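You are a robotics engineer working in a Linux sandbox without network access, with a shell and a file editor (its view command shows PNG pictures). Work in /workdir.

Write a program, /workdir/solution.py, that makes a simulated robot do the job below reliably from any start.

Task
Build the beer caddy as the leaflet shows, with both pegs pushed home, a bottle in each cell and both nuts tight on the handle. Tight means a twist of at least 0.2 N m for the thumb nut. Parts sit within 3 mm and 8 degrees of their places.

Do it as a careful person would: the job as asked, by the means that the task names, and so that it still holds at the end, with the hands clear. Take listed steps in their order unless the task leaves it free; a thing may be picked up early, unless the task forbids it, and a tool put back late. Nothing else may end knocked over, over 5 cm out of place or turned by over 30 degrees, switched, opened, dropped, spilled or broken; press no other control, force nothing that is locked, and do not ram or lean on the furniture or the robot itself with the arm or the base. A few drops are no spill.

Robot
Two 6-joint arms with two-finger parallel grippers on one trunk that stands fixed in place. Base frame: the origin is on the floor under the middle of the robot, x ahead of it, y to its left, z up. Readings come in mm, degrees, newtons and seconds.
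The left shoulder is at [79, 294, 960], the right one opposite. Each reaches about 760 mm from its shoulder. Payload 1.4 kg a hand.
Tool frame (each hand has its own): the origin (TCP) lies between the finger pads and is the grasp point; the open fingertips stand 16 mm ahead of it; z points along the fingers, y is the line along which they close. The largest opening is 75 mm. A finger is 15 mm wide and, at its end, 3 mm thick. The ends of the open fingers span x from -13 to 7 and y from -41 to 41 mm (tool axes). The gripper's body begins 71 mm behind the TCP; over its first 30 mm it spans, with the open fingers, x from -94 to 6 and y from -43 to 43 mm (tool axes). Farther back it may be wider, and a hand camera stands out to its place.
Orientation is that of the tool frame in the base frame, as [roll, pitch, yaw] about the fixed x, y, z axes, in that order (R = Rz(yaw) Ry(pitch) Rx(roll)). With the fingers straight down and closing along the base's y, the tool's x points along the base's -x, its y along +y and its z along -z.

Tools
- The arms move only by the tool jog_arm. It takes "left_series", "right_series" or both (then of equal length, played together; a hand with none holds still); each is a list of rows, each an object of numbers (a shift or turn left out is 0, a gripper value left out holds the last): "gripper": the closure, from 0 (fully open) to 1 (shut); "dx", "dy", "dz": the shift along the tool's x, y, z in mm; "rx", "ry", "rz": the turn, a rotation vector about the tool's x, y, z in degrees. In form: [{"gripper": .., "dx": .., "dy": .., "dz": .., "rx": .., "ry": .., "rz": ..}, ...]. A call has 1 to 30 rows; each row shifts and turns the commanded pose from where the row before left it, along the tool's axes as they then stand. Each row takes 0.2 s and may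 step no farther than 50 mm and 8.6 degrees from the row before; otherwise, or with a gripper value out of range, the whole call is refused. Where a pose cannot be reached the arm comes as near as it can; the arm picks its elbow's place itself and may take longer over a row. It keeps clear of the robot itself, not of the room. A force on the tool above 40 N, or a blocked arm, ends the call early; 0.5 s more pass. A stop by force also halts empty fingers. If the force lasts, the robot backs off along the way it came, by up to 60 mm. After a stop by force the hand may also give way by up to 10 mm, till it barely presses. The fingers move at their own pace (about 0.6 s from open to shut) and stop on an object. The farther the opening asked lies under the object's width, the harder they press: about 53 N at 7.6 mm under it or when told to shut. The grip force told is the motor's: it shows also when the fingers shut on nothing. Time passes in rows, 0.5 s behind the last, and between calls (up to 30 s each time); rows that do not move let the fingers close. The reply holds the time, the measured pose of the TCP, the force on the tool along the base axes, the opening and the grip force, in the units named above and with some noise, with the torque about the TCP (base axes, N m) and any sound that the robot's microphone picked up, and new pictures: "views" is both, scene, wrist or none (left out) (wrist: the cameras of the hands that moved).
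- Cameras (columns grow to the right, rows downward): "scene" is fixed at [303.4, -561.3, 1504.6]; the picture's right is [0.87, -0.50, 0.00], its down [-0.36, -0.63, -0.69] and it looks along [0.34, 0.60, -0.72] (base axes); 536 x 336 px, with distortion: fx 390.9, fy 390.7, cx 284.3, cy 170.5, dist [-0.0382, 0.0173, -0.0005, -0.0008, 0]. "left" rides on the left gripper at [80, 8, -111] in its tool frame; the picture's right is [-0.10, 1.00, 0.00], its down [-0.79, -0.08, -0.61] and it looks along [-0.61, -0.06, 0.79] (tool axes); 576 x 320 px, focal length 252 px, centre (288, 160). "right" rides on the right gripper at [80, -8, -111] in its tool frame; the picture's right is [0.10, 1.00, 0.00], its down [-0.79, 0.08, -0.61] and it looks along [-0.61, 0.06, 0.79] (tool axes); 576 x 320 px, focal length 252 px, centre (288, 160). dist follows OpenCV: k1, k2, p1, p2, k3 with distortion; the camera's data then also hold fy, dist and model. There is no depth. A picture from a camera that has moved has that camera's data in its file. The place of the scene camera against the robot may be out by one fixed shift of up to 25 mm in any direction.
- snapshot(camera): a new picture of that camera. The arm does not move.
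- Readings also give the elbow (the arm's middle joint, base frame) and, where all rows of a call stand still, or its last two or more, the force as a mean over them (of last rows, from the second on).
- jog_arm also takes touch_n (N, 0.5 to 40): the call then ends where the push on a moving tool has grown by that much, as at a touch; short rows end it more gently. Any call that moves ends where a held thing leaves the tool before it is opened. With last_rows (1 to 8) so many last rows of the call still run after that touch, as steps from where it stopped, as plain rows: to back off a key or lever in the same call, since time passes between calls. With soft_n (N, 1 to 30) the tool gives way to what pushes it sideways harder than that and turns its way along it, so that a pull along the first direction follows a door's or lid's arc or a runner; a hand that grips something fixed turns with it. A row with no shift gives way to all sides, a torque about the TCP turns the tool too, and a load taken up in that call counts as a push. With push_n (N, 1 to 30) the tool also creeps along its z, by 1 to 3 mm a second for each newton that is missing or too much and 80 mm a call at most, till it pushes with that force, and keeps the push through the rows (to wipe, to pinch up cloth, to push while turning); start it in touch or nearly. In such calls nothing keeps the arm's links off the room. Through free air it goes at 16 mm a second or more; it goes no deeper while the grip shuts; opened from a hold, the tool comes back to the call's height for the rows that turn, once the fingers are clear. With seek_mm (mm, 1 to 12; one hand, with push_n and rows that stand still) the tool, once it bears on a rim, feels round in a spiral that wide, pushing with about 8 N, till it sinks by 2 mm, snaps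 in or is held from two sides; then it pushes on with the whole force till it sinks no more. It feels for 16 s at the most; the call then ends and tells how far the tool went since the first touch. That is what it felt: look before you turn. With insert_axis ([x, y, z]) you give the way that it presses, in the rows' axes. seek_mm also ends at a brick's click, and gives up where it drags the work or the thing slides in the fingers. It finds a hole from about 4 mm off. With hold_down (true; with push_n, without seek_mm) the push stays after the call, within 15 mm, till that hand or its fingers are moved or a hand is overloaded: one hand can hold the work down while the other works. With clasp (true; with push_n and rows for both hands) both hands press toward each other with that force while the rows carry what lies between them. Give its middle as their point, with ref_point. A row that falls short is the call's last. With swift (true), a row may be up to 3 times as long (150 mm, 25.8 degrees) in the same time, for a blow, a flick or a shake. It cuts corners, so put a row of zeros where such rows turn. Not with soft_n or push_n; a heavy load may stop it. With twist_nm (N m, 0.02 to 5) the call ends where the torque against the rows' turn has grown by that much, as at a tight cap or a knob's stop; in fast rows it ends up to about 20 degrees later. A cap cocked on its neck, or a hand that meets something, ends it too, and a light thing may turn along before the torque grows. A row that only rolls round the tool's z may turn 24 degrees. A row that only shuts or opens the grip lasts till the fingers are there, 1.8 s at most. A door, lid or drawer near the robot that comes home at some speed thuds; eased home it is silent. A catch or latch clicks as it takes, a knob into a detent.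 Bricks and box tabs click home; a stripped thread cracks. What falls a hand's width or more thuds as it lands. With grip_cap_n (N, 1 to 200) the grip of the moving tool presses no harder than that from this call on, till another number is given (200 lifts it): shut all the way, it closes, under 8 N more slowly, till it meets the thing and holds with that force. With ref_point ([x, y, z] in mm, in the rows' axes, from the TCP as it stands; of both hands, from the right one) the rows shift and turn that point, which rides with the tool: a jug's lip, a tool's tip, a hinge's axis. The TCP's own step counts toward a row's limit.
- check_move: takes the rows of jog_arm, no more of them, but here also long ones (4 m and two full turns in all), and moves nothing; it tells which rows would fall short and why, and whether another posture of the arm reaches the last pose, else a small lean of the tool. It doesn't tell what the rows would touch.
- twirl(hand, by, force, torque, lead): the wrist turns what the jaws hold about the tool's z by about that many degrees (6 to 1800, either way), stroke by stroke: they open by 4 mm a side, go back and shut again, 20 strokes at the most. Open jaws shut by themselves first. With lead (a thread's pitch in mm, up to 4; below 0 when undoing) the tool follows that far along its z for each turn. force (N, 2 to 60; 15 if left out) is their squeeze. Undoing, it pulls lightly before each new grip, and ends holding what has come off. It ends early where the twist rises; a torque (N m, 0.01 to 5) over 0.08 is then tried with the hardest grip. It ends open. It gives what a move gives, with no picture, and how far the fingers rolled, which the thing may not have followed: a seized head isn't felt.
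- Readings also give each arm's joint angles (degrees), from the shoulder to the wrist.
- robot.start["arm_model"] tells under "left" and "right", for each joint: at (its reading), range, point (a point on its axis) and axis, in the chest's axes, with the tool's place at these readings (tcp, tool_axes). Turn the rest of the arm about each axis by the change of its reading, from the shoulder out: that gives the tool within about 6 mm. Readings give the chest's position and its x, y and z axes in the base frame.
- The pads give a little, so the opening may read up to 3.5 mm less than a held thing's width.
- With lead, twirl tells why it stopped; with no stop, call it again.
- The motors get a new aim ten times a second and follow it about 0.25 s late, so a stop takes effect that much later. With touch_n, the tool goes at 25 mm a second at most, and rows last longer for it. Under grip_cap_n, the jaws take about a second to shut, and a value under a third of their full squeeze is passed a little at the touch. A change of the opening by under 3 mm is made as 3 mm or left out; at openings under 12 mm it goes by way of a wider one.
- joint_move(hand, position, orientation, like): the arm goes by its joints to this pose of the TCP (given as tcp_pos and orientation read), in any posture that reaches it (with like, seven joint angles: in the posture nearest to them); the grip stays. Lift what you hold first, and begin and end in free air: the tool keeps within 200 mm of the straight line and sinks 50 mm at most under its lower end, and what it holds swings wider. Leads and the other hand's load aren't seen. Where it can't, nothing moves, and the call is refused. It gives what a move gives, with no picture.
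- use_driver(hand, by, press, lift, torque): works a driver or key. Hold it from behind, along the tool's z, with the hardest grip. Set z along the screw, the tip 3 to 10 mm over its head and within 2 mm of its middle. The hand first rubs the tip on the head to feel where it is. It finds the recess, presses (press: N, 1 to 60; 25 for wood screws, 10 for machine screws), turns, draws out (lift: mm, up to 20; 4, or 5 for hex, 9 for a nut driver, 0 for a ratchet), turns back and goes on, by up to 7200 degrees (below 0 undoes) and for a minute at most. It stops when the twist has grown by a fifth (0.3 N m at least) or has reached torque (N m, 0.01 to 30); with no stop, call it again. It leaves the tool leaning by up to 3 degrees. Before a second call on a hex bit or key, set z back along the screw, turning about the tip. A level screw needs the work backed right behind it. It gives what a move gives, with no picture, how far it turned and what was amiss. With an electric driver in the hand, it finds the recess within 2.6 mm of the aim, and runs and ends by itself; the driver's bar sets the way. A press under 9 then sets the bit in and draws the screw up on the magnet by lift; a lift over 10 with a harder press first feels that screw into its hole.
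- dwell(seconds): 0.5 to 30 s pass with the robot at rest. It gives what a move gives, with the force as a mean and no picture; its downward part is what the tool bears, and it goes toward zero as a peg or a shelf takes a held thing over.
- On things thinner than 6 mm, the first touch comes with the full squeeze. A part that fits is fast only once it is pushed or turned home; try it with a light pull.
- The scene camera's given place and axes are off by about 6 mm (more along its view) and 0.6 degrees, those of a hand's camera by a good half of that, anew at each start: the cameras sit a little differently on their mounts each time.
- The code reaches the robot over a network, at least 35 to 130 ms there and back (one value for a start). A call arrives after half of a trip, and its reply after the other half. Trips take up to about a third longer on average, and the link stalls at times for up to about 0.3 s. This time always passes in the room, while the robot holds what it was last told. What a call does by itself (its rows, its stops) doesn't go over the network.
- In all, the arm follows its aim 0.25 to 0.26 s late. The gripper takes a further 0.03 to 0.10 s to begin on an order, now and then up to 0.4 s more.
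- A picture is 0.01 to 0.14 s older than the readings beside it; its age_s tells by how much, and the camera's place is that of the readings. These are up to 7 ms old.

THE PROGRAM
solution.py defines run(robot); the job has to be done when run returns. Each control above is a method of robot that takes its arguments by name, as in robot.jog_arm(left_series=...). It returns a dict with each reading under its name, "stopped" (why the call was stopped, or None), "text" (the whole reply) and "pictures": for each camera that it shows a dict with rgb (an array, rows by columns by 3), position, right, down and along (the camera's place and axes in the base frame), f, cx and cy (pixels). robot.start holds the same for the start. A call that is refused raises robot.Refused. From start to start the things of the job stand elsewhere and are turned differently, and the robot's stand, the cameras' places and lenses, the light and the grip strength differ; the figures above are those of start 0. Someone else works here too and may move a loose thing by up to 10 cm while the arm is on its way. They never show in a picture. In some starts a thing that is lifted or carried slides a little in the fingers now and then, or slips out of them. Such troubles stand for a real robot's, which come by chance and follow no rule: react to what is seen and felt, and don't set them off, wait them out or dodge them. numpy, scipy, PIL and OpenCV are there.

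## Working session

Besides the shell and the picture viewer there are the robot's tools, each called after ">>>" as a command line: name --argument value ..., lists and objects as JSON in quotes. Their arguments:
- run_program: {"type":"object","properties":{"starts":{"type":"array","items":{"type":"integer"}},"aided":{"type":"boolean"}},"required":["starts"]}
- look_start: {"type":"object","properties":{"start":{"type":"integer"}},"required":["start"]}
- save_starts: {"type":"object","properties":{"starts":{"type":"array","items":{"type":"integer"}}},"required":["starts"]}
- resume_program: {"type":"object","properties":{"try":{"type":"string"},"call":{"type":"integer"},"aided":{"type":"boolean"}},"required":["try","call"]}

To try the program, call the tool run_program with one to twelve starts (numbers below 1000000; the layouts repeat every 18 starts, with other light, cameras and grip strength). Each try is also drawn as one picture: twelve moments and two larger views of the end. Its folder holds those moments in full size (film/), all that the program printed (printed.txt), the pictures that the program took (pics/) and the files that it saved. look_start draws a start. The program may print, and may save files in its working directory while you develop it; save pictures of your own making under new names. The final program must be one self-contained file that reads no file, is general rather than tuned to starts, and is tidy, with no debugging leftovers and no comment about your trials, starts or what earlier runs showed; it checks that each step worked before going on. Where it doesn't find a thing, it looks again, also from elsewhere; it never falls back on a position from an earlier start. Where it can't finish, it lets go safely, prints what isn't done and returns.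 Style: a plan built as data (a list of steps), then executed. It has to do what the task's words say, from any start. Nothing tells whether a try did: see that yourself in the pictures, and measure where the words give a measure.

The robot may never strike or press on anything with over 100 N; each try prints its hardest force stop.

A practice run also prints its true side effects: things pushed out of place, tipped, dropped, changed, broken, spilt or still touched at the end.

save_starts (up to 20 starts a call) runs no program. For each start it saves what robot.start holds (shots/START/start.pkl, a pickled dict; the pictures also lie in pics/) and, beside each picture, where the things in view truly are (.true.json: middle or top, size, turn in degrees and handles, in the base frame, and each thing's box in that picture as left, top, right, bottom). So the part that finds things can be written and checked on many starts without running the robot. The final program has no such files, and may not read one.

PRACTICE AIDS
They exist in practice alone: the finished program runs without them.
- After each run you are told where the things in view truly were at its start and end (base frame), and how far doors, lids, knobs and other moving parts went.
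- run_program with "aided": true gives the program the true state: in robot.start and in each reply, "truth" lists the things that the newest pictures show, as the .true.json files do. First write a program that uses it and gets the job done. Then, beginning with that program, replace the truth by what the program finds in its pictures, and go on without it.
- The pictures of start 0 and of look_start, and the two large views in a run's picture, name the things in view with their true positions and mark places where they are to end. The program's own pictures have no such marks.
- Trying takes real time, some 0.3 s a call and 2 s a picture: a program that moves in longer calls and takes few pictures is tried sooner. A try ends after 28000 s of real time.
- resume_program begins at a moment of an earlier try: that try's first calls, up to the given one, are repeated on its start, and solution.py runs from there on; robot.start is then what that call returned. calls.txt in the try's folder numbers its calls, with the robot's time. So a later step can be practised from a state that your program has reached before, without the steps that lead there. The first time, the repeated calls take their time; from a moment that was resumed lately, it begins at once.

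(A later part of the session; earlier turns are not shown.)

```bash
cd /workdir && cat src/pb_finishing.py src/pc_plan.py
```

```text
# ---------------------------------------------------------------- pressing parts home and tightening the nuts

class Builder(Fitter):
    """Adds the steps that need force."""

    def push(self, seats, things, most):
        """Pushes with shut fingers, a hand for each seat, until nothing gives to a force of most (N)."""
        world, arms, moves = self.world, self.arms, []
        for seat in seats:
            moves += moves_to(world, seat, world.pose(self.floor), [None], ignore=things)[:1]
        if len(moves) < len(seats):
            self.move_caddy(seats)
            raise Changed("the hands had no room to push")
        for move in moves:
            if move.give.blockers:
                self.park(move.give.blockers[0], hand_bodies(move.hand, "push", move.give.tools))
                raise Changed(f"a {move.give.blockers[0].kind} was in the way")

        def tool(seat, move, togo):
            return world.pose(self.floor) @ short_of(seat, togo) @ move.grip

        for seat, move in zip(seats, moves):
            if move is moves[0]:
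                self.reach(move.hand, [tool(seat, move, togo) for togo in (seat.entry + 20, 0)], 0)
            else:
                arms.travel(move.hand, world.joints_to(move.hand, tool(seat, move, seat.entry + 20)), 0)
            for _ in range(2):
                self.look(move.hand)
                arms.settle(move.hand, tool(seat, move, seat.entry + 14), 1.5, 2)
        spots = [apply(inv(move.grip), (-30, 0, 0)) for move in moves]
        ways = [world.pose(self.floor)[:3, :3] @ seat.way for seat in seats]
        force, togo, trims = 1.0, np.inf, np.zeros((len(seats), 3))
        while force < most and togo > -12:
            errors = np.array([apply(tool(seat, move, 0), spot) - apply(arms.tool(move.hand), spot)
                               for seat, move, spot in zip(seats, moves, spots)])
            along = (errors * ways).sum(1)
            trims = np.clip(trims + 0.4 * (errors - along[:, None] * ways), -5, 5)
            before, togo = togo, along.mean()
            force += min(most / 3, 4.0) * (before - togo < 1.5)
            arms.send({move.hand: arms.steer(
                move.hand, [world.joints_to(move.hand, shifted(tool(seat, move, togo - 3), trim))] * 3, [(spot, force * way)] * 3)[0]
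                for seat, move, spot, way, trim in zip(seats, moves, spots, ways, trims)})
        arms.send({move.hand: list(np.linspace(arms.aim[move.hand], world.joints[move.hand], 8)) for move in moves})
        self.touched()
        for move, way in zip(moves, ways):
            arms.line(move.hand, shifted(arms.tool(move.hand), -12 * way), mm=4, free=False)
        return [move.hand for move in moves]

    def turn_round(self, seats):
        """Turns the caddy end for end, so that the right hand gets at the other peg's hole."""
        if any(thing.kind == "peg" and thing.pose[0, 3] < 0 for thing in members(self.world, self.floor)):
            self.rename_ends()
        self.move_caddy(seats[:7], seats[7:])

    def push_pegs(self, seats):
        """Both hands push on the pegs' heads, against each other."""
        world = self.world
        pegs = sorted(world.all("peg"), key=lambda peg: -peg.pose[0, 3])
        self.push(PUSHES, pegs, 20.0)
        for peg, seat in zip(pegs, PUSHES):
            world.put(peg, self.floor, short_of(seat, 1), spread(3, 0.3, z=0.3, tilt=0.7, yaw=0.5))
            self.arms.withdraw(seat.hands[0])
        for peg, seat in zip(pegs, PUSHES):
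            self.check(peg, seat.pose, 1.8)

    def turn_nut(self, hand, nut, tools):
        """Leads the shut hand through the poses of a stroke, a few at a time; tells whether the nut got tight.

        The twist (N m) shows both in the torque reading and in how far the soft wrist trails."""
        world, arms, strain = self.world, self.arms, 0.0
        down = apply(inv(tools[0]), world.pose(nut)[:3, 3]), -1.5 * UP
        for first in range(1, len(tools) - 1, 3):
            part = tools[first:first + 3]
            joints = [world.joints_to(hand, tool) for tool in part + part[-1:]]
            arms.send({hand: arms.steer(hand, joints, [down] * len(joints))[0]})
            trailing = STIFFNESS[5] * (difference(part[-1], arms.tool(hand))[1][2] - 0.6)
            twist = (trailing + arms.reply[hand + "_ft_torque"][2]) / 2
            strain = max(strain + twist - 0.17, 0)
            log('      twist %.2f %.2f'%(twist,strain),np.array(arms.reply[hand+'_ft_torque']),arms.force(hand),difference(part[-1], arms.tool(hand))[0],world.opening[hand])
            if strain > 0.26:
                return True
        return False

    def tighten(self, seats):
        """Turns a nut down its stud, stroke by stroke, until it is tight on the handle."""
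        world, arms, nut = self.world, self.arms, self.occupant(seats[0])
        stroke, opening = stroke_round(world, nut), HANDLING["nut"].width + HANDLING["nut"].play
        if stroke is None:
            self.move_caddy(seats)
            raise Changed("no hand could turn the nut")
        hand, grip, turns = stroke
        log('stroke',hand,tilt_of(grip),turns)

        def tools(step=7.2):
            return [flat(*world.pose(nut)[:3, 3], turn) @ grip for turn in np.arange(turns[0], turns[-1] - 1, -step)]

        self.reach(hand, [backed(tools()[0], 25)] + tools(30), opening)
        for count in range(60):
            for mm in (15, 0)[count > 0:]:
                world.loosen(nut, [0.3, 0.3, 0.5, 0, 0, 0])
                self.look(hand, [nut])
                arms.settle(hand, backed(tools()[0], mm), 1.5, 2)
            log('   nut',self.on_floor(nut)[:3,3],difference(tools(10)[0], arms.tool(hand))[0])
            try:
                tight = arms.grip(hand, 0) > 20 and self.turn_nut(hand, nut, tools())
            finally:
                arms.grip(hand, opening)
                self.touched(0.3)
            if tight:
                arms.withdraw(hand)
                return self.check(nut, seats[0].pose, 3.0)
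            arms.follow(hand, [world.joints_to(hand, tool) for tool in tools(8)[::-1]], free=False)
        raise Trouble("the nut does not get tight")

    def recover(self, kind=None):
        """After a mishap: draws the hands back, looks afresh and sets down what is not of the kind needed next."""
        for hand in HANDS:
            self.check_grip(hand)
        self.touched(2.0)
        for hand in HANDS:
            self.arms.withdraw(hand)
            self.look(hand)
        for thing in filter(None, map(self.world.held, HANDS)):
            if thing.kind != kind:
                self.park(thing)

    def carry_out(self, step, seats):
        """Does a step, trying again after each mishap; tells whether it is done."""
        for attempt in range(8):
            try:
                if attempt:
                    self.recover(seats[0].kind if attempt % 3 else None)
                step.action(self, seats)
                return True
            except (Trouble, self.arms.robot.Refused) as trouble:
                print(f"{step.title}: {trouble}")
        return False

    def clear_hands(self):
        """Sets down what is still held and takes both hands away from the work."""
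        for hand in HANDS:
            for action in (self.recover, functools.partial(self.rest, hand)):
                with contextlib.suppress(Trouble, self.arms.robot.Refused):
                    action()


# ---------------------------------------------------------------- the plan

# A step: its title, what does it, and the seats that it serves; the action also gets the seats of the later steps.
Step = namedtuple("Step", "title action seats")
PLAN = [
    Step("slide the floor within reach of both arms", lambda builder, seats: builder.move_caddy(seats[:3], seats[3:]), []),
    *(Step("stand an end board in the floor", Builder.add, [seat]) for seat in BOARD_SEATS),
    Step("start the first peg", Builder.add, [PEG_SEAT]),
    Step("turn the caddy round", Builder.turn_round, []),
    Step("start the second peg", Builder.add, [PEG_SEAT]),
    Step("push both pegs home", Builder.push_pegs, PUSHES),
    *(Step("slide a slat into the grooves", Builder.add, [seat]) for seat in SLAT_SEATS),
    Step("stand the notched divider in its slot", Builder.add, [NOTCHED_SEAT]),
    Step("cross it with the forked divider", Builder.add, [FORKED_SEAT]),
    *(Step("put a bottle into a cell", Builder.add, [seat]) for seat in BOTTLE_SEATS),
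    Step("lay the handle over the studs", Builder.add, [HANDLE_SEAT]),
    *(Step("set a nut on its stud", Builder.add, [seat]) for seat in NUT_SEATS),
    *(Step("screw a nut tight", Builder.tighten, [seat]) for seat in NUT_SEATS),
    Step("make sure that the first nut is still tight", Builder.tighten, NUT_SEATS[:1]),
]


def seats_from(number):
    return [seat for step in PLAN[number:] for seat in step.seats]


def run(robot):
    builder = Builder(robot)
    for number, step in enumerate(PLAN):
        if not builder.carry_out(step, seats_from(number)):
            print("Not done: " + "; ".join(step.title for step in PLAN[number:]))
            break
    builder.clear_hands()
```

```bash
cd /workdir && cat src/pa_fitting.py
```

```text
# ---------------------------------------------------------------- leading parts into their seats

# How a part is led in. It goes corner first: lead is that corner. profile has rows of (mm still to go,
# dip of the x side, dip of the y side, yaw), from where it is let go back to where it sets out;
# gates are where it may catch on a rim.
Course = namedtuple("Course", "lead profile gates")
COURSES = {
    "end board": Course((6, 40, 0), [(0, 0, 0, 0), (8, 0, 0, 0), (17, 6, 3, 0), (40, 6, 3, 0)], (20,)),
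    "peg": Course((0, 0, 0), [(22, 0, 0, 0), (58, 0, 0, 0)], (38,)),
    "slat": Course((64.5, 4, 0), [(0, 0, 0, 0), (70, 0, 0, 0), (79, 1.5, 7, 0), (104, 1.5, 7, 0)], (84,)),
    "notched divider": Course((59.5, 3, 0), [(0, 0, 0, 0), (1, 0, 0, 0), (6, 1.2, 7, 0), (14, 1.2, 7, 0),
                                             (66, 1.2, 0, 0), (76, 1.2, 0, 16), (100, 1.2, 0, 16)], (80, 8)),
    "forked divider": Course((0, 3, 32), [(23, 0, 5.5, 0), (69, 0, 5.5, 0), (80, 0, 5.5, 28), (100, 0, 5.5, 46)], (64, 32)),
    "bottle": Course((27, 0, 0), [(0, 0, 0, 0), (54, 0, 0, 0), (62, 3, 0, 0), (92, 3, 0, 0)], (72, 64)),
    "handle": Course((66, 0, 0), [(0, 0, 0, 0), (14, 0, 0, 0), (23, 2.5, 0, 0), (52, 2.5, 0, 0)], (32, 26)),
    "nut": Course((0, 0, 0), [(9, 0, 0, 0), (36, 0, 0, 0)], (16,)),
}
MATTERS = {"peg": [1, 1, 1, 0, 0, 0], "nut": [1, 1, 1, 0.3, 0.3, 0], "bottle": [0.6, 0.6, 0.6, 0.6, 0.6, 0]}
WOBBLE = np.array([0.15, 0.15, 0.03, 0.15, 0.5, 0.1])  # of a board in its mortise, along its own axes


class Way:
    """The poses, in the floor's frame, through which a part goes to its seat."""

    def __init__(self, seat, pose, signs=(1, 1, 1)):
        self.seat, self.home, self.signs, self.course = seat, pose, np.array(signs), COURSES[seat.kind]
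        self.lead = np.array(self.course.lead) * [*signs[:2], 1]
        self.levels, *self.angles = np.array(self.course.profile, float).T
        self.start, self.end = self.levels[-1], self.levels[0]
        self.strays = np.zeros((2, 3))  # how far the rim at each gate stands off its place

    def pose(self, togo, shift=np.zeros(3), swing=0.0):
        dip_x, dip_y, yaw = self.signs * [np.interp(togo, self.levels, column) for column in self.angles]
        dipped = frame(self.lead, rot("z", swing) @ rot("y", dip_x) @ rot("x", -dip_y)) @ frame(-self.lead)
        stray = self.strays[sum(togo < gate - 4.5 for gate in self.course.gates[:-1])]
        return shifted(self.home @ flat(0, 0, 0, yaw) @ dipped, shift + stray - togo * self.seat.way)

    def togo(self, pose):
        return float((apply(self.home, self.lead) - apply(pose, self.lead)) @ self.seat.way)


class Fitter(Bench):
    """Brings parts to the caddy and fits them."""

    def on_floor(self, thing):
        return inv(self.world.pose(self.floor)) @ self.world.pose(thing)

    def tool_to(self, thing, pose):
        """The tool's pose that has a held thing at a pose in the floor's frame."""
        return self.world.pose(self.floor) @ pose @ inv(thing.pose)

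    def occupant(self, seat):
        """The part that has been put on a seat, if any."""
        return next((thing for thing in members(self.world, self.floor)[1:]
                     if thing.kind == seat.kind and norm(thing.pose[:2, 3] - seat.pose[:2, 3]) < 30), None)

    def touched(self, mm=0.7):
        """Allows that a touch has shifted the caddy and rocked its boards."""
        for floor in self.world.all("floor"):
            unsettle(self.world, floor, mm)
        for board in self.world.all("end board"):
            if board.seat:
                self.world.loosen(board, WOBBLE * min(mm / 0.7, 1), self.world.pose(board))

    def aim_at_studs(self, way):
        """Leads a way to the tips of the studs as they stand, since the boards may lean."""
        tips = [apply(board.pose, (0, 0, 237)) for board in self.world.all("end board")]
        tips.sort(key=lambda tip: norm(tip - apply(way.home, way.lead)))
        way.strays = np.array([(x - np.copysign(66, x), y, 0) for x, y, _ in tips])

    def best_way(self, hand, thing, seat):
        """Of the like ways in which a held thing may go in, the one that leaves the arm most room."""
        world, room = self.world, gripper_room(self.world, hand, seat.kind)
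        home = on_caddy(room, world.pose(self.floor), seat, inv(thing.pose), 1.0).pose
        if home is None:
            raise NoWay(f"the {hand} hand can't bring the {seat.kind} to its place as it holds it")

        def cost(way):
            joints = [world.joints_to(hand, self.tool_to(thing, way.pose(togo))) for togo in way.levels]
            return sum(4 / max(joint_room(q) + 2, 0.1) + 6 / max(room.clearance(q) + 2, 0.1) for q in joints)

        return min((Way(seat, home, signs) for signs in itertools.product((1, -1), repeat=3)), key=cost)

    def doubt_of(self, thing, point):
        """How far off (mm) a thing may stand from where it is thought to be on the caddy; also what counts in that."""
        weights = np.array([1, 1, 0.6, 0.3, 0.3, 0.8]) * MATTERS.get(thing.kind, 1)
        return np.sqrt(np.diag(self.world.doubt(thing, self.floor, point)) @ weights ** 2 / 3), weights

    def watch(self, hand, thing, way):
        """Looks until it is known closely how a held thing stands to the caddy; gives the hand that sees it best."""
        world, eye = self.world, hand
        tools = [self.tool_to(thing, way.pose(togo)) for togo in (way.seat.entry, way.end)]
        others = [world.joints[hand]] + [world.joints_to(hand, tool) for tool in tools + [backed(tools[-1])]]
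        self.look(hand, [thing])
        for _ in range(4):
            point = apply(world.pose(thing), way.lead)
            doubt, weights = self.doubt_of(thing, point)
            if doubt < 0.3:
                break
            eye = other(hand)
            views = Outlook(world, eye, others=others).on_pair(thing, members(world, self.floor), point, weights)
            self.view_from(eye, views, [thing])
        return eye

    def lead_to(self, hand, thing, way, togo, free=True):
        """Moves a held thing along its way, without force."""
        levels = np.linspace(way.togo(self.on_floor(thing)), togo, 5)[1:]
        self.arms.line(hand, *(self.tool_to(thing, way.pose(level)) for level in levels), mm=6, free=free)

    def press(self, hand, thing, way, steps):
        """Leads a held thing through steps of (mm to go, shift, swing, force); gives how far it has yet to go."""
        world, turn = self.world, self.world.pose(self.floor)[:3, :3]
        point = thing.pose[:3, 3]
        joints = [world.joints_to(hand, self.tool_to(thing, way.pose(*step[:3]))) for step in steps]
        self.arms.send({hand: self.arms.steer(hand, joints, [(point, turn @ step[3]) for step in steps])[0]})
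        return way.togo(self.on_floor(thing))

    def lead_in(self, hand, thing, way):
        """Advances a held thing, feeling round wherever it catches; tells whether it got to its place."""
        seat, still = way.seat, np.zeros(3)
        across = np.linalg.svd(seat.way[None])[2][1:]
        togo, stride, effort = way.togo(self.on_floor(thing)), 4.0, 0
        while effort < 6:
            if togo < way.end + 2:
                return True
            goal = max([togo - stride, way.end - 1.5] + [gate - 4 for gate in way.course.gates if gate < togo - 1])
            if effort == 0:
                levels = np.linspace(togo, goal, int((togo - goal) / 3) + 3)[1:]
                steps = [(level, still, 0, 0.5 * seat.way) for level in levels]
            else:
                goal, force = togo - 2, (1 + 0.3 * effort) * seat.way
                steps = [(goal, 0.6 * effort * side, 0.4 * effort * np.sin(0.3 * turn), force + 0.25 * effort * side)
                         for turn in range(1, 21) for side in [ring(1, 8)[turn % 8] @ across]]
                steps += [(goal, still, 0, force)]
            before, togo = togo, self.press(hand, thing, way, steps + steps[-1:])
            went = before - togo > max(0.5 * (before - goal), 2 if effort else 0)
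            stride, effort = (min(2 * stride, 20), 0) if went else (4.0, effort + 1)
        return togo < way.end + 3

    def fit(self, hand, thing, seat):
        """Carries a held thing to its seat, lines it up by eye and leads it in."""
        world, arms = self.world, self.arms
        way = self.best_way(hand, thing, seat)
        tools = [self.tool_to(thing, way.pose(togo)) for togo in (way.start, seat.entry, way.end)]
        self.reach(hand, tools + [backed(tools[-1])])
        for _ in range(3):
            world.loosen(thing, SLID, arms.tool(hand))
            eye = self.watch(hand, thing, way)
            for gap in (8, 3):
                self.lead_to(hand, thing, way, seat.entry + gap)
                self.look(eye, [thing])
                if seat.kind in ("handle", "nut"):
                    self.aim_at_studs(way)
            arms.settle(hand, self.tool_to(thing, way.pose(seat.entry + 2)), 0.8)
            done = self.lead_in(hand, thing, way)
            self.touched()
            world.loosen(thing, SLID, arms.tool(hand))
            self.look(eye, [thing])
            if done and way.togo(self.on_floor(thing)) < way.end + 4:
                return way
            self.lead_to(hand, thing, way, way.start, free=False)
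        raise Changed(f"the {thing.kind} does not go into its place")

    def leave(self, hand, thing, way):
        """Lets go of a thing at its seat."""
        pose = way.pose(way.end) if thing.kind in ("peg", "nut") else way.home
        self.world.put(thing, self.floor, pose, spread(0.3, z=0.5, tilt=0.7, yaw=0.3) + 1.5 * np.abs([*way.seat.way, 0, 0, 0]))
        thing.seat = way.seat
        self.let_go(hand, thing.kind)

    def check(self, thing, pose, within=2.5):
        """Looks until it has seen that a thing on the caddy lies so near to a place."""
        world, seen = self.world, 0.0
        for count, eye in enumerate(HANDS * 3):
            if count < 2:
                scores = self.look(eye, [thing])
            else:
                point = apply(world.pose(thing), thing.shape.corners.mean(0))
                views = Outlook(world, eye).on_pair(thing, [self.floor], point, np.array([1, 1, 1, 0.3, 0.3, 0]))
                scores = self.view_from(eye, views, [thing])
            agreement, outline = scores.get(thing, (0, 0))
            seen += outline * (agreement > 0.45)
            log('   check',thing.kind,eye,agreement,outline,thing.pose[:3,3]-pose[:3,3])
            if count and seen > 8 and norm(thing.pose[:3, 3] - pose[:3, 3]) < within:
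                return
        raise Changed(f"the {thing.kind} is not seen at its place")

    def fetch(self, seats):
        """Takes a part for the first of the seats; loose things are put out of its way, the caddy is moved if need be."""
        world, seat = self.world, seats[0]
        for _ in range(12):
            self.find(seat.kind)
            site, things = world.pose(self.floor), stock(world, seat.kind)
            moves = moves_to(world, seat, site, things)
            if moves and not moves[0].take.blockers + moves[0].give.blockers:
                self.take(moves[0])
                return moves[0].hand
            uses = moves_to(world, seat, site, [None], ignore=things)
            if moves:
                tools = moves[0].take.tools + moves[0].give.tools
                self.park((moves[0].take.blockers + moves[0].give.blockers)[0], hand_bodies(moves[0].hand, seat.kind, tools))
            elif uses and is_loose(things[0]):
                self.park(min(things, key=lambda thing: norm(world.pose(thing)[:2, 3] - arm_base(uses[0].hand)[:2])), uses=uses)
            else:
                self.move_caddy(seats)
        raise NoWay(f"no way was found to bring the {seat.kind} to its place")

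    def add(self, seats):
        """Fits a part to the first of the seats."""
        world, seat = self.world, seats[0]
        if not self.occupant(seat):
            hand = next((hand for hand in HANDS if world.held(hand)), None) or self.fetch(seats)
            self.leave(hand, world.held(hand), self.fit(hand, world.held(hand), seat))
        started = seat.kind in ("peg", "nut")
        self.check(self.occupant(seat), short_of(seat, seat.release * started), 6.0 if started else 2.5)
```

```bash
cd /workdir && cat src/p9_bench.py src/p7_motion.py
```

```text
# ---------------------------------------------------------------- work on the bench

GRIPPED = np.array([1.2, 0.25, 1.2, 0.4, 1.2, 0.4])  # doubt about a part in the fingers, along the tool's axes
GRID = lift(np.mgrid[WORKTOP[0, 0] + 15:WORKTOP[1, 0]:24, WORKTOP[0, 1]:WORKTOP[1, 1]:24].reshape(2, -1).T, 2, 12)


class Bench:
    """Finds, takes, moves and sets down things."""

    def __init__(self, robot):
        self.arms = Arms(robot)
        self.world = self.arms.world
        self.unseen, self.vain_looks = np.ones(len(GRID)), 0
        self.reserved, self.uses = [], {}
        views = {hand: View(robot.start["pictures"][hand]) for hand in HANDS}
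        for hand in HANDS:
            self.look(hand, view=views[hand])
        find_missing(self.world, "left", views["left"])

    @property
    def floor(self):
        return self.world.all("floor")[0]

    def check_grip(self, hand):
        """Tells whether a hand has lost what it held."""
        thing = self.world.held(hand)
        lost = thing is not None and self.world.opening[hand] < HANDLING[thing.kind].width - 5
        if lost:
            self.lose(thing)
        return lost

    def look(self, hand, watched=(), view=None):
        world = self.world
        if any([self.check_grip(holder) for holder in HANDS]):
            raise Changed("a part has slipped out of the fingers")
        scores = absorb(world, hand, view or self.arms.picture(hand), watched)
        if world.bench is not None:
            camera, points = world.pose(world.camera[hand]), apply(world.bench, GRID)
            nearness = np.minimum(300 / np.linalg.norm(points - camera[:3, 3], axis=1), 1) ** 2
            self.unseen *= 1 - 0.8 * nearness * Outlook(world, hand).shown(camera, points)
        return scores

    def view_from(self, hand, choices, watched=()):
        """Looks from the first of some sets of joint angles to which there is a way."""
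        for joints in choices[:16:5]:
            try:
                self.arms.travel(hand, joints)
            except NoWay:
                continue
            return self.look(hand, watched)
        return {}

    def rest(self, hand):
        pose = frame((265, 320 * side_of(hand), 1050), pointing(-25 * side_of(hand), 18))
        joints = self.world.joints_to(hand, pose)
        if norm(joints - self.world.joints[hand]) > 8 and not self.world.held(hand):
            self.arms.travel(hand, joints)
            self.look(hand)

    def make_room(self, hand):
        """Takes the other arm out of the way; if this one hems it in, this one goes first."""
        try:
            self.rest(other(hand))
        except NoWay:
            self.arms.withdraw(hand)
            self.rest(hand)
            self.rest(other(hand))

    def reach(self, hand, tools, opening=None):
        """Takes the tool to the first of some poses, with the other arm clear of them all."""
        world = self.world
        joints = [world.joints_to(hand, tool) for tool in tools]
        space = Room(world, hand, opening)
        passed = [*np.linspace(world.joints[hand], joints[0], 8), *joints]
        if min(space.gaps(angles)[space.other_arm].min() for angles in passed) < 30:
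            self.make_room(hand)
        try:
            self.arms.travel(hand, joints[0], opening)
        except NoWay:
            self.make_room(hand)
            self.arms.travel(hand, joints[0], opening)

    def find(self, kind):
        """Looks about, first where it has seen least, while parts are missing; longest for the needed kind."""
        world = self.world
        while missing(world):
            lacking = world.bench is None or not world.all("floor") or (kind in SHAPES and not stock(world, kind))
            if self.vain_looks >= (30 if lacking else 10):
                if lacking:
                    raise Trouble("not found: " + ", ".join(sought.members[-1][0] for sought in missing(world)))
                return
            points, known = apply(AHEAD if world.bench is None else world.bench, GRID), len(world.things)
            free = [hand for hand in HANDS if not world.held(hand)]
            weights = {hand: self.unseen * soft(side_of(hand) * points[:, 1] + 60, 50) for hand in free}
            hand = max(free, key=lambda hand: weights[hand].sum() * world.random.uniform(0.6, 1))
            self.unseen **= 0.75
            self.view_from(hand, Outlook(world, hand).on_points(points, weights[hand] ** 2))
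            self.vain_looks = (self.vain_looks + 1) * (len(world.things) <= known)

    def lose(self, thing):
        """Gives up a thing's place; it will be looked for, first round where it was."""
        away = np.linalg.norm(apply(self.world.bench, GRID) - self.world.pose(thing)[:3, 3], axis=1)
        self.unseen, self.vain_looks = np.maximum(self.unseen, 0.15 + np.exp(-(away / 120) ** 2)), 0
        if thing in self.world.things:
            self.world.things.remove(thing)

    def confirm(self, hand, thing):
        """Looks at a thing that is about to be taken, allowing that it may have been moved."""
        world, view = self.world, self.arms.picture(hand)
        loose = thing.parent is None
        for width in (1, 7):
            if loose:
                world.loosen(thing, ON_BENCH * [width, width, 1, 1, 1, 1.5 * width])
            agreement, outline = self.look(hand, [thing], view).get(thing, (1, 0))
            if thing in world.things and (agreement > 0.5 or outline < 5 or not loose):
                return
            if thing not in world.things:
                break
        self.lose(thing)
        self.look(hand, view=view)
        raise Changed(f"the {thing.kind} is not where it was")

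    def grasp(self, move):
        """Shuts the fingers on the thing of a move."""
        world, arms, hand, thing = self.world, self.arms, move.hand, move.thing
        handling = HANDLING[thing.kind]
        turn = inv(world.pose(thing)) @ min(alike(thing.kind, world.pose(thing)),
                                            key=lambda pose: norm(difference(pose, move.take.pose)[1]))
        self.reach(hand, move.take.tools, handling.width + handling.play)
        for mm in (20, 0):
            self.confirm(hand, thing)
            tool = world.pose(thing) @ turn @ move.grip
            shift, twist = difference(move.take.tools[1], tool)
            if norm(shift) > 9 or norm(twist) > 9:
                raise Changed(f"the {thing.kind} has been moved")
            arms.line(hand, *([backed(tool, 42)] * (mm > 0)), backed(tool, mm), mm=8 if mm else 4, free=mm > 0)
        arms.settle(hand, tool, 2.0, 2)
        width = arms.grip(hand, 0)
        if not handling.width - 5 < width < handling.width + 2:
            arms.grip(hand, handling.width + handling.play)
            arms.line(hand, backed(arms.tool(hand), 45))
            raise Changed(f"the fingers shut to {width:.1f} mm instead of holding the {thing.kind}")
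        return turn

    def take(self, move):
        """Takes a thing and lifts it free."""
        world, arms, hand, thing = self.world, self.arms, move.hand, move.thing
        turn = self.grasp(move)
        shift, twist = difference(frame(), inv(arms.tool(hand)) @ world.pose(thing) @ turn @ move.grip)
        pose = frame(shift * [1, 0, 1], from_rotvec(twist * [0, 1, 0])) @ inv(move.grip)
        world.put(thing, world.tool[hand], pose, EXACT)
        world.loosen(thing, GRIPPED, arms.tool(hand))
        arms.line(hand, raised(arms.tool(hand), HANDLING[thing.kind].rise), mm=6, free=False)
        self.look(hand)

    def let_go(self, hand, kind):
        self.arms.grip(hand, HANDLING[kind].width + HANDLING[kind].play)
        self.arms.withdraw(hand)

    def set_down(self, move):
        world, arms, hand, thing = self.world, self.arms, move.hand, move.thing
        spot = move.give.pose
        self.reach(hand, [raised(spot, HANDLING[thing.kind].rise) @ inv(thing.pose), *move.give.tools])
        world.loosen(thing, SLID, arms.tool(hand))
        self.look(hand)
        arms.line(hand, raised(spot, 8) @ inv(thing.pose), mm=8)
        arms.line(hand, raised(spot, -1.5) @ inv(thing.pose), mm=3, free=False)
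        there = world.pose(thing)
        world.put(thing, None, flat(*there[:2, 3], spot[2, 3], yaw_of(there)), ON_BENCH * [3, 3, 1, 1, 1, 4])
        self.let_go(hand, thing.kind)
        self.look(hand, [thing])

    def park(self, thing, taboo=(), uses=None, depth=0):
        """Moves a thing out of the way, or to where one of the given moves can take it."""
        later, needed = uses or self.uses.get(thing.kind, []), uses is not None
        move = (parking_for(self.world, thing, self.reserved + list(taboo), later, needed)
                or parking_for(self.world, thing, taboo, later, needed))
        if move is None:
            raise NoWay(f"there is no place to which the {thing.kind} can be moved")
        if move.take and move.take.blockers and depth < 3:
            bodies = hand_bodies(move.hand, thing.kind, move.take.tools)
            return self.park(move.take.blockers[0], list(taboo) + bodies, depth=depth + 1)
        if move.take:
            self.take(move)
        self.set_down(move)

    def reserve(self, site, seats):
        """Notes the space that the caddy and the hands will need, and the grips that suit its seats."""
        self.reserved, self.uses = [(SHAPES["turning space"], site)], {}
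        for seat, moves in zip(seats, rehearse(self.world, self.floor, site, seats)):
            for move in moves[:1]:
                self.reserved += hand_bodies(move.hand, seat.kind, move.give.tools[::2] + move.take.tools[:2])
            self.uses[seat.kind] = sorted(self.uses.get(seat.kind, []) + moves[:4], key=lambda move: move.cost)

    def rename_ends(self):
        """Turns the floor's frame end for end; nothing moves."""
        world, floor = self.world, self.floor
        parts = members(world, floor)[1:]
        for part in parts:
            world.attach(part, None)
        floor.pose = floor.pose @ flat(0, 0, 0, 180)
        for part in parts:
            world.attach(part, floor)

    def slide(self, move):
        """Slides the caddy along the path of a move."""
        world, arms, hand, floor = self.world, self.arms, move.hand, self.floor
        self.grasp(move)
        in_hand, path = inv(arms.tool(hand)) @ world.pose(floor), move.give.pose
        try:
            arms.line(hand, *(pose @ inv(path[0]) @ world.pose(floor) @ inv(in_hand) for pose in path[1:]), mm=9, free=False)
        finally:
            there = arms.tool(hand) @ in_hand
            flip = 180 * (move.thing is floor and yaw_of(there) < 0)
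            world.put(floor, None, flat(*there[:2, 3], BENCH_Z, yaw_of(there) + flip), ON_BENCH * [4, 4, 1, 1, 1, 3])
            self.let_go(hand, move.thing.kind)
        self.look(hand)

    def slide_to(self, site):
        """Slides the caddy to a site, clearing its path first."""
        for _ in range(10):
            self.find("floor")
            moves = slides_between(self.world, self.floor, self.world.pose(self.floor), site)
            if not moves:
                break
            if not moves[0].take.blockers:
                return self.slide(moves[0])
            taboo = hand_bodies(moves[0].hand, moves[0].thing.kind, moves[0].take.tools[::2])
            self.park(moves[0].take.blockers[0], taboo + [(SHAPES["turning space"], pose) for pose in moves[0].give.pose])
        raise Changed("the caddy's path is not free")

    def move_caddy(self, seats, later=()):
        """Brings the caddy to where the arms can serve the next seats."""
        self.find("floor")
        route = route_to(self.world, self.floor, sites_for(self.world, self.floor, seats))
        if route is None:
            raise NoWay("there is no place for the caddy that the arms can reach")
        self.reserve(route[-1] if route else self.world.pose(self.floor), list(seats) + list(later))
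        for site in route:
            self.slide_to(site)
            shift, turn = difference(site, self.world.pose(self.floor))
            if norm(shift) > 30 or norm(turn) > 15:
                raise Changed("the caddy has not followed the hand")


# ---------------------------------------------------------------- moving the arms

STIFFNESS = np.array([1.4, 1.4, 1.4, 0.175, 0.175, 0.175])  # N m for each degree that a joint trails its aim
FRICTION = np.array([0.27, 0.15, 0.1, 0.52, 0.44, 0.41])  # degrees by which it trails when it bears nothing
BEARING = np.array([0.0, 0.077, 0.06, 0.2, 0.05, 0.02])  # further degrees for each N m that it bears
WEIGHTS = {"bottle": 3.9, "end board": 1.4, "nut": 0.5, "slat": 0.4, "handle": 0.4,
           "notched divider": 0.3, "forked divider": 0.3, "peg": 0.05}  # N


def torques(places, axes, point, force):
    return np.cross(axes, point - places) @ force / 1000


def own_weight(tool, places, axes):
    """The torques with which the joints hold up the arm itself."""
    links = [((places[1] + places[2]) / 2, 12.8, 2), ((places[2] + places[3]) / 2, 9.8, 3),
             (places[4], 5.9, 4), (apply(tool, [-30, 0, -110]), 8.8, 6)]
    return sum(torques(places, axes, point, weight * UP) * (np.arange(6) < joints) for point, weight, joints in links)


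def eased(count):
    shares = np.arange(1, count + 1) / count
    return shares ** 2 * (3 - 2 * shares)


def stretch(start, end, mm, degrees=3.0):
    """Poses from one to another, no farther apart than so many mm and degrees."""
    shift, turn = difference(start, end)
    count = int(max(norm(shift) / mm, norm(turn) / degrees)) + 1
    return [between(start, end, share) for share in np.arange(1, count + 1) / count]


def row(before, after):
    step = inv(before) @ after
    return dict(zip(("dx", "dy", "dz", "rx", "ry", "rz"), map(float, (*step[:3, 3], *to_rotvec(step[:3, :3])))))


class Arms:
    """Turns wanted poses into rows for the robot, and keeps the world up with the readings."""

    def __init__(self, robot):
        self.robot, self.world, self.reply = robot, World(), robot.start
        self.world.read(robot.start)
        self.aim = dict(self.world.joints)
        self.sag = {hand: np.array([0, -0.2, 0, 0, 0, 0]) for hand in HANDS}

    def tool(self, hand):
        return self.world.pose(self.world.tool[hand])

    def force(self, hand):
        return np.array(self.reply[hand + "_ft_force"])

    def commands(self, hand, aims):
        """The commanded poses from now on through these aims; a step too long for one row is split."""
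        poses = [tool_at(hand, self.aim[hand])]
        for joints in aims:
            poses += stretch(poses[-1], tool_at(hand, joints), 49.5, 8.5)
        return poses

    def send(self, aims, opening=None, **options):
        """Plays each hand's list of aims, and keeps track of where the commands have got to."""
        series = {hand: self.commands(hand, joints) for hand, joints in aims.items()}
        count = max(map(len, series.values()))
        extra = {} if opening is None else {"gripper": float(np.clip(1 - opening / 75, 0, 1))}
        for first in range(0, count - 1, 30):
            part = {hand: (poses + poses[-1:] * count)[first:min(first + 31, count)] for hand, poses in series.items()}
            self.reply = self.robot.jog_arm(
                **{hand + "_series": [row(*step) | extra for step in zip(poses, poses[1:])] for hand, poses in part.items()},
                **options)
            self.world.read(self.reply)
            short = re.search(r"\(row (\d+): ([^;]*); short by ([\d.]+) mm", self.reply["text"])
            for hand, poses in part.items():
                pose = poses[-1]
                if short:
                    before, after = poses[int(short[1]) - 1:][:2]
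                    pose = between(after, before, min(float(short[3]) / max(norm(difference(before, after)[0]), 0.1), 1))
                self.aim[hand] = self.world.joints[hand] if self.reply["stopped"] else joints_for(hand, pose)
            if self.reply["stopped"]:
                raise Stopped(f"an arm was stopped: {self.reply['stopped']}")
            if any("leant" in key for key in self.reply):
                raise Stopped("an arm leant on something")
            if short:
                raise NoWay(short[2])

    def steer(self, hand, way, pushes=None):
        """Aims that make the joints pass through the angles of a way in spite of load and friction.

        pushes: for each of them, a point in the tool's frame and the force (N) to be exerted there.
        Also gives the way in which each joint went last."""
        aims, now, ways, held = [], self.world.joints[hand], np.zeros(6), self.world.held(hand)
        for number, joints in enumerate(way):
            moving = np.abs(joints - now) > 0.05
            ways, now = np.where(moving, np.sign(joints - now), ways), np.where(moving, joints, now)
            tool, places, axes = chain(hand, joints)
            loads = [] if pushes is None else [pushes[number]]
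            if held:
                loads.append((apply(held.pose, held.shape.corners.mean(0) * [1, 1, 0.8]), WEIGHTS[held.kind] * UP))
            load = sum(torques(places, axes, apply(tool, point), force) for point, force in loads)
            friction = FRICTION + BEARING * np.abs(own_weight(tool, places, axes) + load)
            aims.append(joints + self.sag[hand] + load / STIFFNESS + ways * friction)
        return aims, ways

    def follow(self, hand, way, opening=None, free=True):
        """Leads the joints along a way; in free air, this also tells how they sag."""
        aims, ways = self.steer(hand, list(way) + [way[-1]])
        self.send({hand: aims}, opening)
        if free and way[-1][2] > 42:
            self.sag[hand] = self.sag[hand] + 0.3 * np.abs(ways) * np.clip(way[-1] - self.world.joints[hand], -0.6, 0.6)

    def line(self, hand, *tools, mm=10.0, opening=None, free=True):
        """Moves the tool in straight lines through these poses, by so many mm a row."""
        corners = (self.tool(hand),) + tools
        poses = [pose for start, end in zip(corners, tools) for pose in stretch(start, end, mm, 0.3 * mm)]
        self.follow(hand, [self.world.joints_to(hand, pose) for pose in poses], opening, free)

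    def settle(self, hand, tool, within=1.2, tries=3):
        """Nudges the tool until it is so near to a pose."""
        for _ in range(tries):
            shift, turn = difference(self.tool(hand), tool)
            if norm(shift) < within and norm(turn) < 0.6 * within:
                return
            self.line(hand, tool, mm=3)

    def travel(self, hand, joints, opening=None):
        """Goes to these joint angles by a free way."""
        widest = max(self.world.opening[hand], opening or 0)
        corners = Room(self.world, hand, widest).way(self.world.joints[hand], joints)
        speed, way = 0.6 if self.world.held(hand) else 0.9, []
        for start, end in zip(corners, corners[1:]):
            poses = [tool_at(hand, angles) for angles in np.linspace(start, end, 9)]
            steps = [difference(a, b) for a, b in zip(poses, poses[1:])]
            rows = 8 * max(max(norm(shift) / 49, norm(turn) / 8.4) for shift, turn in steps) / speed
            way += list(start + np.outer(eased(int(1.4 * rows) + 2), end - start))
        self.follow(hand, way, opening)

    def withdraw(self, hand):
        """Draws the hand straight out from among the things."""
        way = Room(self.world, hand).way_out(self.world.joints[hand])
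        if way:
            self.follow(hand, way, free=False)

    def grip(self, hand, opening, **options):
        """Opens or shuts the fingers where the hand stands; gives the opening that they have reached."""
        self.send({hand: [self.aim[hand]] * 2}, opening, **options)
        return self.world.opening[hand]

    def picture(self, hand):
        return View(self.robot.snapshot(camera=hand)["pictures"][hand])
```

```bash
cd /workdir && cat src/p8_handling.py
```

```text
# ---------------------------------------------------------------- how each part is held and where it goes

def pinch(x, y, tip_z, yaw, pitch):
    """The tool's pose that has the pads' ends at (x, y) and the lowest fingertip at tip_z."""
    turn = pointing(yaw, pitch)
    place = np.array([x, y, 0.0]) - 9 * turn[:, 2]
    place[2] = tip_z - (FINGER_TIP @ turn.T)[:, 2].min()
    return frame(place, turn)


def peg_pinch(yaw, pitch):
    """One finger on the end of the peg's head, the other on its shoulder, just over the shaft."""
    return backed(frame((-19, 0, 0), pointing(yaw, pitch)), 20.5)


def peg_push(dip, swing, roll):
    """The foremost spot of the shut fingertips on the end of the peg's head."""
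    turn = rot("x", swing) @ pointing(0, 90 - dip) @ rot("z", roll)
    ahead = SHUT_TIP @ turn[0]
    return frame((-30, 0, 0) - turn @ SHUT_TIP[ahead > ahead.max() - 0.8].mean(0), turn)


# width: between the fingers; play: how much wider they open; rise: the lift that frees the part;
# turns: the turns about z that leave it the same; grips: (cost, the tool's pose in the part's frame);
# spares: more grips, which serve only to move it about on the bench.
Handling = namedtuple("Handling", "width play rise turns grips spares", defaults=[[]])
ROUND = tuple(range(0, 360, 15))
SHUT_TIP = np.vstack([FINGER_TIP[:4], FINGER_TIP[:4] * [1, -1, 1]])
HANDLING = {
    "floor": Handling(19.6, 8, 0, (0, 180), [
        (pitch / 100, pinch(82.2, 0, 10, yaw, pitch)) for yaw in (90, 270) for pitch in (10, 25, 38, 48)]),
    "end board": Handling(12, 18, 45, (0,), [
        (pitch / 100, pinch(0, 0, 172, yaw, pitch)) for yaw in (90, 270) for pitch in (25, 35, 45, 55, 70, 85)]),
    "peg": Handling(22, 14, 35, (0,), [
        (abs(pitch - 32) / 60, peg_pinch(yaw, pitch)) for yaw in (90, 270) for pitch in (10, 20, 30, 40)], [
        (0.3 + pitch / 100, pinch(-19, 0, -6, yaw, pitch)) for yaw in (0, 180) for pitch in (10, 28, 43)]),
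    "push": Handling(0, 0, 0, (0,), [
        (dip / 40 + abs(swing) / 150, peg_push(dip, swing, roll))
        for dip in (40, 55, 68) for swing in (-40, -20, 0, 20, 40) for roll in range(-135, 136, 45)]),
    "slat": Handling(8, 16, 40, (0, 180), [
        (abs(pitch - 15) / 60, pinch(-x, 0, 57, 0, pitch)) for pitch, x in ((0, 44), (10, 28), (20, 12), (27, 0))]),
    "notched divider": Handling(6, 16, 40, (0, 180), [
        (pitch / 60, pinch(x, 0, 57, 0, pitch)) for pitch in (0, 10, 20, 30) for x in (-20, 20)]),
    "forked divider": Handling(6, 16, 40, (0, 180), [
        (pitch / 60, pinch(-x, 0, 51, 0, pitch)) for pitch, x in ((0, 44), (10, 28), (20, 12))]),
    "bottle": Handling(30, 20, 35, ROUND, [
        (abs(pitch - 45) / 100, pinch(0, 0, 150, 0, pitch)) for pitch in (30, 45, 60, 72)]),
    "handle": Handling(26, 18, 35, (0, 180), [
        (pitch / 100, pinch(0, 0, 3, 0, pitch)) for pitch in (5, 15, 25, 35, 43)], [
        (0.6 + pitch / 100, pinch(x, 0, 3, 0, pitch)) for x in (-50, 50) for pitch in (10, 28, 43)]),
    "nut": Handling(25, 18, 35, ROUND, [
        (pitch / 60, pinch(-1, 0, 3.5, 0, pitch)) for pitch in (5, 15, 25, 35, 43)]),
}

# A place on the caddy: the part's pose in the floor's frame, the way in which it goes in, how far
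# from its place it first meets the caddy, how far from its place it is let go, and the hands for it.
Seat = namedtuple("Seat", "kind pose way entry release hands", defaults=[HANDS])
BOARD_SEATS = [Seat("end board", flat(66 * end, 0, 4, 90 + 90 * end), -UP, 20, 0) for end in (-1, 1)]
PEG_SEAT = Seat("peg", flat(-84, 0, 14), np.array([1, 0, 0]), 38, 22, ["right"])
PUSHES = [Seat("push", flat(84 * end, 0, 14, 90 + 90 * end), np.array([-end, 0, 0]), 14, 0, [hand])
          for end, hand in zip((1, -1), HANDS)]
SLAT_SEATS = [Seat("slat", flat(0, 64.6 * side, 24), -UP, 84, 0) for side in (-1, 1)]
NOTCHED_SEAT = Seat("notched divider", flat(0, 0, 16, 90), -UP, 80, 0)
FORKED_SEAT = Seat("forked divider", flat(0, 0, 24), -UP, 64, 48)
BOTTLE_SEATS = [Seat("bottle", flat(31.5 * end, 31.8 * side, 24), -UP, 72, 0) for side in (-1, 1) for end in (-1, 1)]
HANDLE_SEAT = Seat("handle", flat(0, 0, 209), -UP, 32, 0)
NUT_SEATS = [Seat("nut", flat(66 * end, 0, 225), -UP, 16, 8) for end in (-1, 1)]

# One way to do half of a move: the tool's poses, and the part's pose with the turn that was chosen.
Half = namedtuple("Half", "cost blockers pose tools")
Move = namedtuple("Move", "cost hand thing grip take give")


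def short_of(seat, mm):
    """The part's pose, in the floor's frame, while it has still so far to go."""
    return shifted(seat.pose, -mm * seat.way)


def best_half(room, poses, tools_for, margin=4.0):
    """The cheapest of some like poses of a part; tools_for gives the tool's poses for one of them."""
    def spare(pose):
        return min(joint_room(room.world.joints_to(room.hand, tool)) for tool in tools_for(pose))

    def twist(pose):
        joints = room.world.joints_to(room.hand, tools_for(pose)[0])
        return (abs(joints[5]) + abs(joints[4] - 90)) / 300

    best = Half(np.inf, [], None, None)
    for pose in sorted((pose for pose in poses if spare(pose) >= margin - 1.5), key=twist):
        if twist(pose) + 0.45 < best.cost:
            cost, blockers = room.judge(tools_for(pose), margin)
            best = min(best, Half(cost + twist(pose), blockers, pose, tools_for(pose)), key=lambda half: half.cost)
    return best


def alike(kind, pose):
    return [pose @ flat(0, 0, 0, turn) for turn in HANDLING[kind].turns]


def on_bench(room, kind, pose, grip):
    """The best way to take a part from this pose with this grip, or to set it down there."""
    rise = HANDLING[kind].rise
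    return best_half(room, alike(kind, pose), lambda at: [backed(at @ grip), at @ grip, raised(at @ grip, rise)])


def on_caddy(room, floor, seat, grip, margin=4.0):
    """The best way to lead a part to its seat with this grip."""
    def tools_for(pose):
        tools = [floor @ shifted(pose, -mm * seat.way) @ grip
                 for mm in (seat.entry + 20, (seat.entry + seat.release) / 2, seat.release)]
        return tools + [backed(tools[-1], 25)]

    return best_half(room, alike(seat.kind, seat.pose), tools_for, margin)


def gripper_room(world, hand, kind, **room):
    handling = HANDLING[kind]
    return Room(world, hand, handling.width + handling.play, loaded=False, others=(), **room)


def stock(world, kind):
    """The parts of a kind that are not yet on the caddy."""
    return [thing for thing in world.all(kind) if thing.seat is None]


def moves_to(world, seat, floor_pose, things, **room):
    """The ways to take one of these things to a seat, cheapest first; for None, only the way in counts."""
    moves = []
    for hand in seat.hands:
        space = gripper_room(world, hand, seat.kind, **room)
        for cost, grip in HANDLING[seat.kind].grips:
            give = on_caddy(space, floor_pose, seat, grip)
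            for thing in things if give.cost < np.inf else ():
                space.overlook(thing)
                take = Half(0, [], None, []) if thing is None else on_bench(space, seat.kind, world.pose(thing), grip)
                space.overlook(None)
                blockers = [blocker for blocker in give.blockers if blocker is not thing]
                total = cost + take.cost + give.cost - 3 * (len(give.blockers) - len(blockers))
                moves.append(Move(total, hand, thing, grip, take, give._replace(blockers=blockers)))
    return sorted((move for move in moves if move.cost < np.inf), key=lambda move: move.cost)


def rehearse(world, floor, site, seats):
    """Seat by seat, the moves that there would be if the caddy stood at a site with nothing loose about."""
    caddy = members(world, floor)
    built = [(thing.shape, site @ inv(world.pose(floor)) @ world.pose(thing)) for thing in caddy if thing.kind != "peg"]
    gone = caddy + [thing for thing in world.things if is_loose(thing)]
    for seat in seats:
        racked = [thing for thing in stock(world, seat.kind) if thing not in gone]
        moves = moves_to(world, seat, site, racked or [None], ignore=gone, extra=built)
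        yield moves
        gone = gone + [move.thing for move in moves[:1]]
        if seat.kind not in ("peg", "push"):
            built = built + [(SHAPES[seat.kind], site @ seat.pose)]


def hand_bodies(hand, kind, tools):
    handling = HANDLING[kind]
    return [(shape, tool @ pose) for tool in tools
            for shape, pose in gripper_bodies(hand, handling.width + handling.play)]


def sites_for(world, floor, seats):
    """Places for the caddy, best first, from which most of the next seats can be served."""
    caddy, now, found = members(world, floor), world.pose(floor), []
    others = [thing for thing in world.things if thing not in caddy]
    solids, loose = Solids([(thing.shape, world.pose(thing)) for thing in others]), list(map(is_loose, others))
    nearest, rack = max(world.bench[0, 3] + WORKTOP[0, 0] + 85, 350), world.bench[1, 3]

    def judge(site, bonus=0.0):
        close = solids.gaps(apply(site, skin(floor.shape, 11.0))) < 14
        if not (close & ~np.array(loose)).any():
            costs = [moves[0].cost for moves in itertools.takewhile(len, rehearse(world, floor, site, seats))]
            cost = sum(costs) + 4 * (len(seats) - len(costs)) + 3 * (len(costs) < len(seats)) + 0.3 * close.sum()
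            if costs:
                found.append((cost + norm(site[:3, 3] - now[:3, 3]) / 300 - bonus, site))

    def site_at(x, y, yaw):
        return flat(max(x, nearest), min(y, rack - 212), BENCH_Z, yaw)

    judge(now, 0.3 * len(seats))
    for turn in range(150):
        if turn < 24 or len(found) < 4:
            judge(site_at(*[nearest + 15, rack - 240, 122] + (1 + turn / 40) * world.random.uniform(-1, 1, 3) * [40, 50, 20]))
    for _ in range(24 * bool(found)):
        best = sorted(found, key=lambda entry: entry[0])[world.random.integers(min(2, len(found)))][1]
        judge(site_at(*[*best[:2, 3], yaw_of(best)] + world.random.normal(size=3) * [12, 12, 5]))
    return [site for _, site in sorted(found, key=lambda entry: entry[0])]


def slides_between(world, floor, start, site):
    """The ways to slide the caddy from one site to another, held by a board or by the wall beyond an empty mortise."""
    built = {thing: inv(world.pose(floor)) @ world.pose(thing) for thing in members(world, floor)}
    boards, moves = [thing for thing in built if thing.kind == "end board"], []
    others = [thing for thing in world.things if thing not in built]
    solids = Solids([(thing.shape, world.pose(thing)) for thing in others])
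    points = np.vstack(skins([(thing.shape, pose) for thing, pose in built.items()]))
    shift, turn = site[:3, 3] - start[:3, 3], wrap(yaw_of(site) - yaw_of(start))
    turns = [turn + more for more in ((0,) if boards else (-180, 0, 180)) if abs(turn + more) < 130]
    for turn, lead in itertools.product(turns, (1.0, 2.0, 0.5)):
        path = [frame(start[:3, 3] + share ** (1 / lead) * shift, rot("z", share * turn) @ start[:3, :3])
                for share in np.linspace(0, 1, 9)]
        gaps = np.array([solids.gaps(apply(pose, points)) for pose in path])
        swept = [thing for thing, gap in zip(others, gaps.T) if gap[1:].min() < min(12, gap[0] - 1)]
        if not all(map(is_loose, swept)):
            continue
        for hand, thing in itertools.product(HANDS, boards or [floor]):
            room = gripper_room(world, hand, thing.kind, ignore=list(built))
            rest = [(part.shape, start @ pose) for part, pose in built.items() if part is not thing]
            alone = gripper_room(world, hand, thing.kind, ignore=world.things, extra=rest)
            for (cost, grip), held in itertools.product(HANDLING[thing.kind].grips, alike(thing.kind, built[thing])):
                tools = [pose @ held @ grip for pose in path]
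                tools = [backed(tools[0])] + tools + [backed(tools[-1])]
                reach, blockers = room.judge(tools)
                rolls = [world.joints_to(hand, tool)[5] for tool in tools]
                if reach < np.inf and alone.judge(tools[:2])[0] < np.inf and np.abs(np.diff(rolls)).max() < 60:
                    blockers = blockers + [blocker for blocker in swept if blocker not in blockers]
                    cost += reach + 3 * len(swept) + abs(turn) / 200 + 0.1 * (lead != 1)
                    take = Half(0, blockers, start @ held, tools)
                    moves.append(Move(cost, hand, thing, grip, take, Half(0, [], path, tools)))
    return sorted(moves, key=lambda move: move.cost)


def route_to(world, floor, sites):
    """The stops by which the caddy can be slid to one of some sites: that site, and one before it if need be."""
    now, random, routes = world.pose(floor), world.random, []
    for site in sites[:16]:
        if np.allclose(site, now):
            return []
        if slides_between(world, floor, now, site):
            return [site]
    for turn in range(200 * bool(sites)):
        site = sites[random.integers(min(len(sites), 1 + turn // 20))]
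        angle = wrap(yaw_of(site) - yaw_of(now))
        angle -= 360 * np.sign(angle) * (abs(angle) > 110 and turn % 2)
        place = (now[:2, 3] + site[:2, 3]) / 2 + random.normal(size=2) * min(20 + turn / 2, 60) - (0, 20)
        stop = flat(max(place[0], site[0, 3]), place[1], BENCH_Z, yaw_of(now) + random.uniform(0.35, 0.65) * angle)
        first = slides_between(world, floor, now, stop)
        second = first and slides_between(world, floor, stop, site)
        if second:
            routes.append((first[0].cost + second[0].cost, [stop, site]))
        if len(routes) >= 6:
            break
    return min(routes, key=lambda route: route[0])[1] if routes else None


def takes_of(room, thing, pose):
    """The first halves of all moves by which a hand can take a thing from a pose on the bench."""
    handling = HANDLING[thing.kind]
    return [Move(cost + take.cost, room.hand, thing, grip, take, None) for cost, grip in handling.grips + handling.spares
            for take in [on_bench(room, thing.kind, pose, grip)] if take.cost < np.inf]


def parking_for(world, thing, taboo, uses, needed):
    """A move that sets a thing down clear of the taboo bodies, where one of its later moves can take it.

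    uses are those moves; needed tells that the thing is moved for their sake alone, if only
    to where their hand can fetch it. Of a thing that is in a hand, only the second half counts."""
    kind, pose, random = thing.kind, world.pose(thing), world.random
    rooms = {hand: gripper_room(world, hand, kind, ignore=[thing]) for hand in HANDS}
    takes = [Move(0, hand, thing, inv(thing.pose), None, None) for hand in HANDS if world.held(hand) is thing]
    takes = takes or [move for hand in HANDS for move in takes_of(rooms[hand], thing, pose)]
    takes.sort(key=lambda move: move.cost)
    strangers = [hand for hand in HANDS if any(use.hand == hand for use in uses) and all(move.hand != hand for move in takes)]
    things, taboo = Solids(rooms["left"].bodies[:-1]), Solids(list(taboo) + [(TRUNK, frame())])
    points, (low, high) = skin(thing.shape, 11.0), WORKTOP + [(25, 0), (0, 0)]
    best, tried = Move(np.inf, *[None] * 5), 0
    for turn in range(4000 * bool(takes)):
        spot = world.bench @ flat(*random.uniform(low, high), -points[:, 2].min(), random.uniform(0, 360))
        placed = apply(spot, points)
        if (apply(inv(world.bench), placed)[:, 0].min() < low[0] or things.gaps(placed).min() < 32 - turn / 250
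                or taboo.gaps(placed).min() < 14):
            continue
        gives = [move._replace(cost=move.cost + give.cost + norm(spot[:3, 3] - pose[:3, 3]) / 1000, give=give)
                 for move in takes[:8] if move.cost + 0.9 < best.cost
                 for give in [on_bench(rooms[move.hand], kind, spot, move.grip)] if not give.blockers]
        move = min(gives, key=lambda move: move.cost, default=best)
        if move.cost + 0.45 < best.cost:
            later = [use.cost - uses[0].cost + on_bench(rooms[use.hand], kind, spot, use.grip).cost for use in uses[:6]]
            later += [3.5 + relay.cost for hand in strangers for relay in takes_of(rooms[hand], thing, spot)]
            best = min(best, move._replace(cost=move.cost + min(later + [np.inf if needed else 5.0])),
                       key=lambda move: move.cost)
        tried += 1
        if tried > 80 and best.cost < np.inf or tried > 600:
            break
    return best if best.cost < np.inf else None


def stroke_round(world, nut):
    """The hand, the grip and the tool's turns, in clockwise order, of the best stroke that turns a nut."""
    place, found = world.pose(nut)[:3, 3], []
    for hand in HANDS:
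        room = gripper_room(world, hand, "nut", ignore=[nut] + world.all("handle"))
        for cost, grip in HANDLING["nut"].grips:
            turns, costs = [], []
            for turn in range(180, -181, -10):
                tool = flat(*place, turn) @ grip
                costs = costs[-13:] + [room.judge([raised(tool, -7), backed(tool, 25)], 6.0)[0]]
                turns = turns[-13:] + [turn] if costs[-1] < np.inf else []
                if len(turns) > 4:
                    found.append((cost + np.mean(costs[-len(turns):]) + 40 / len(turns), hand, grip, turns))
    return min(found, key=lambda entry: entry[0])[1:] if found else None
```

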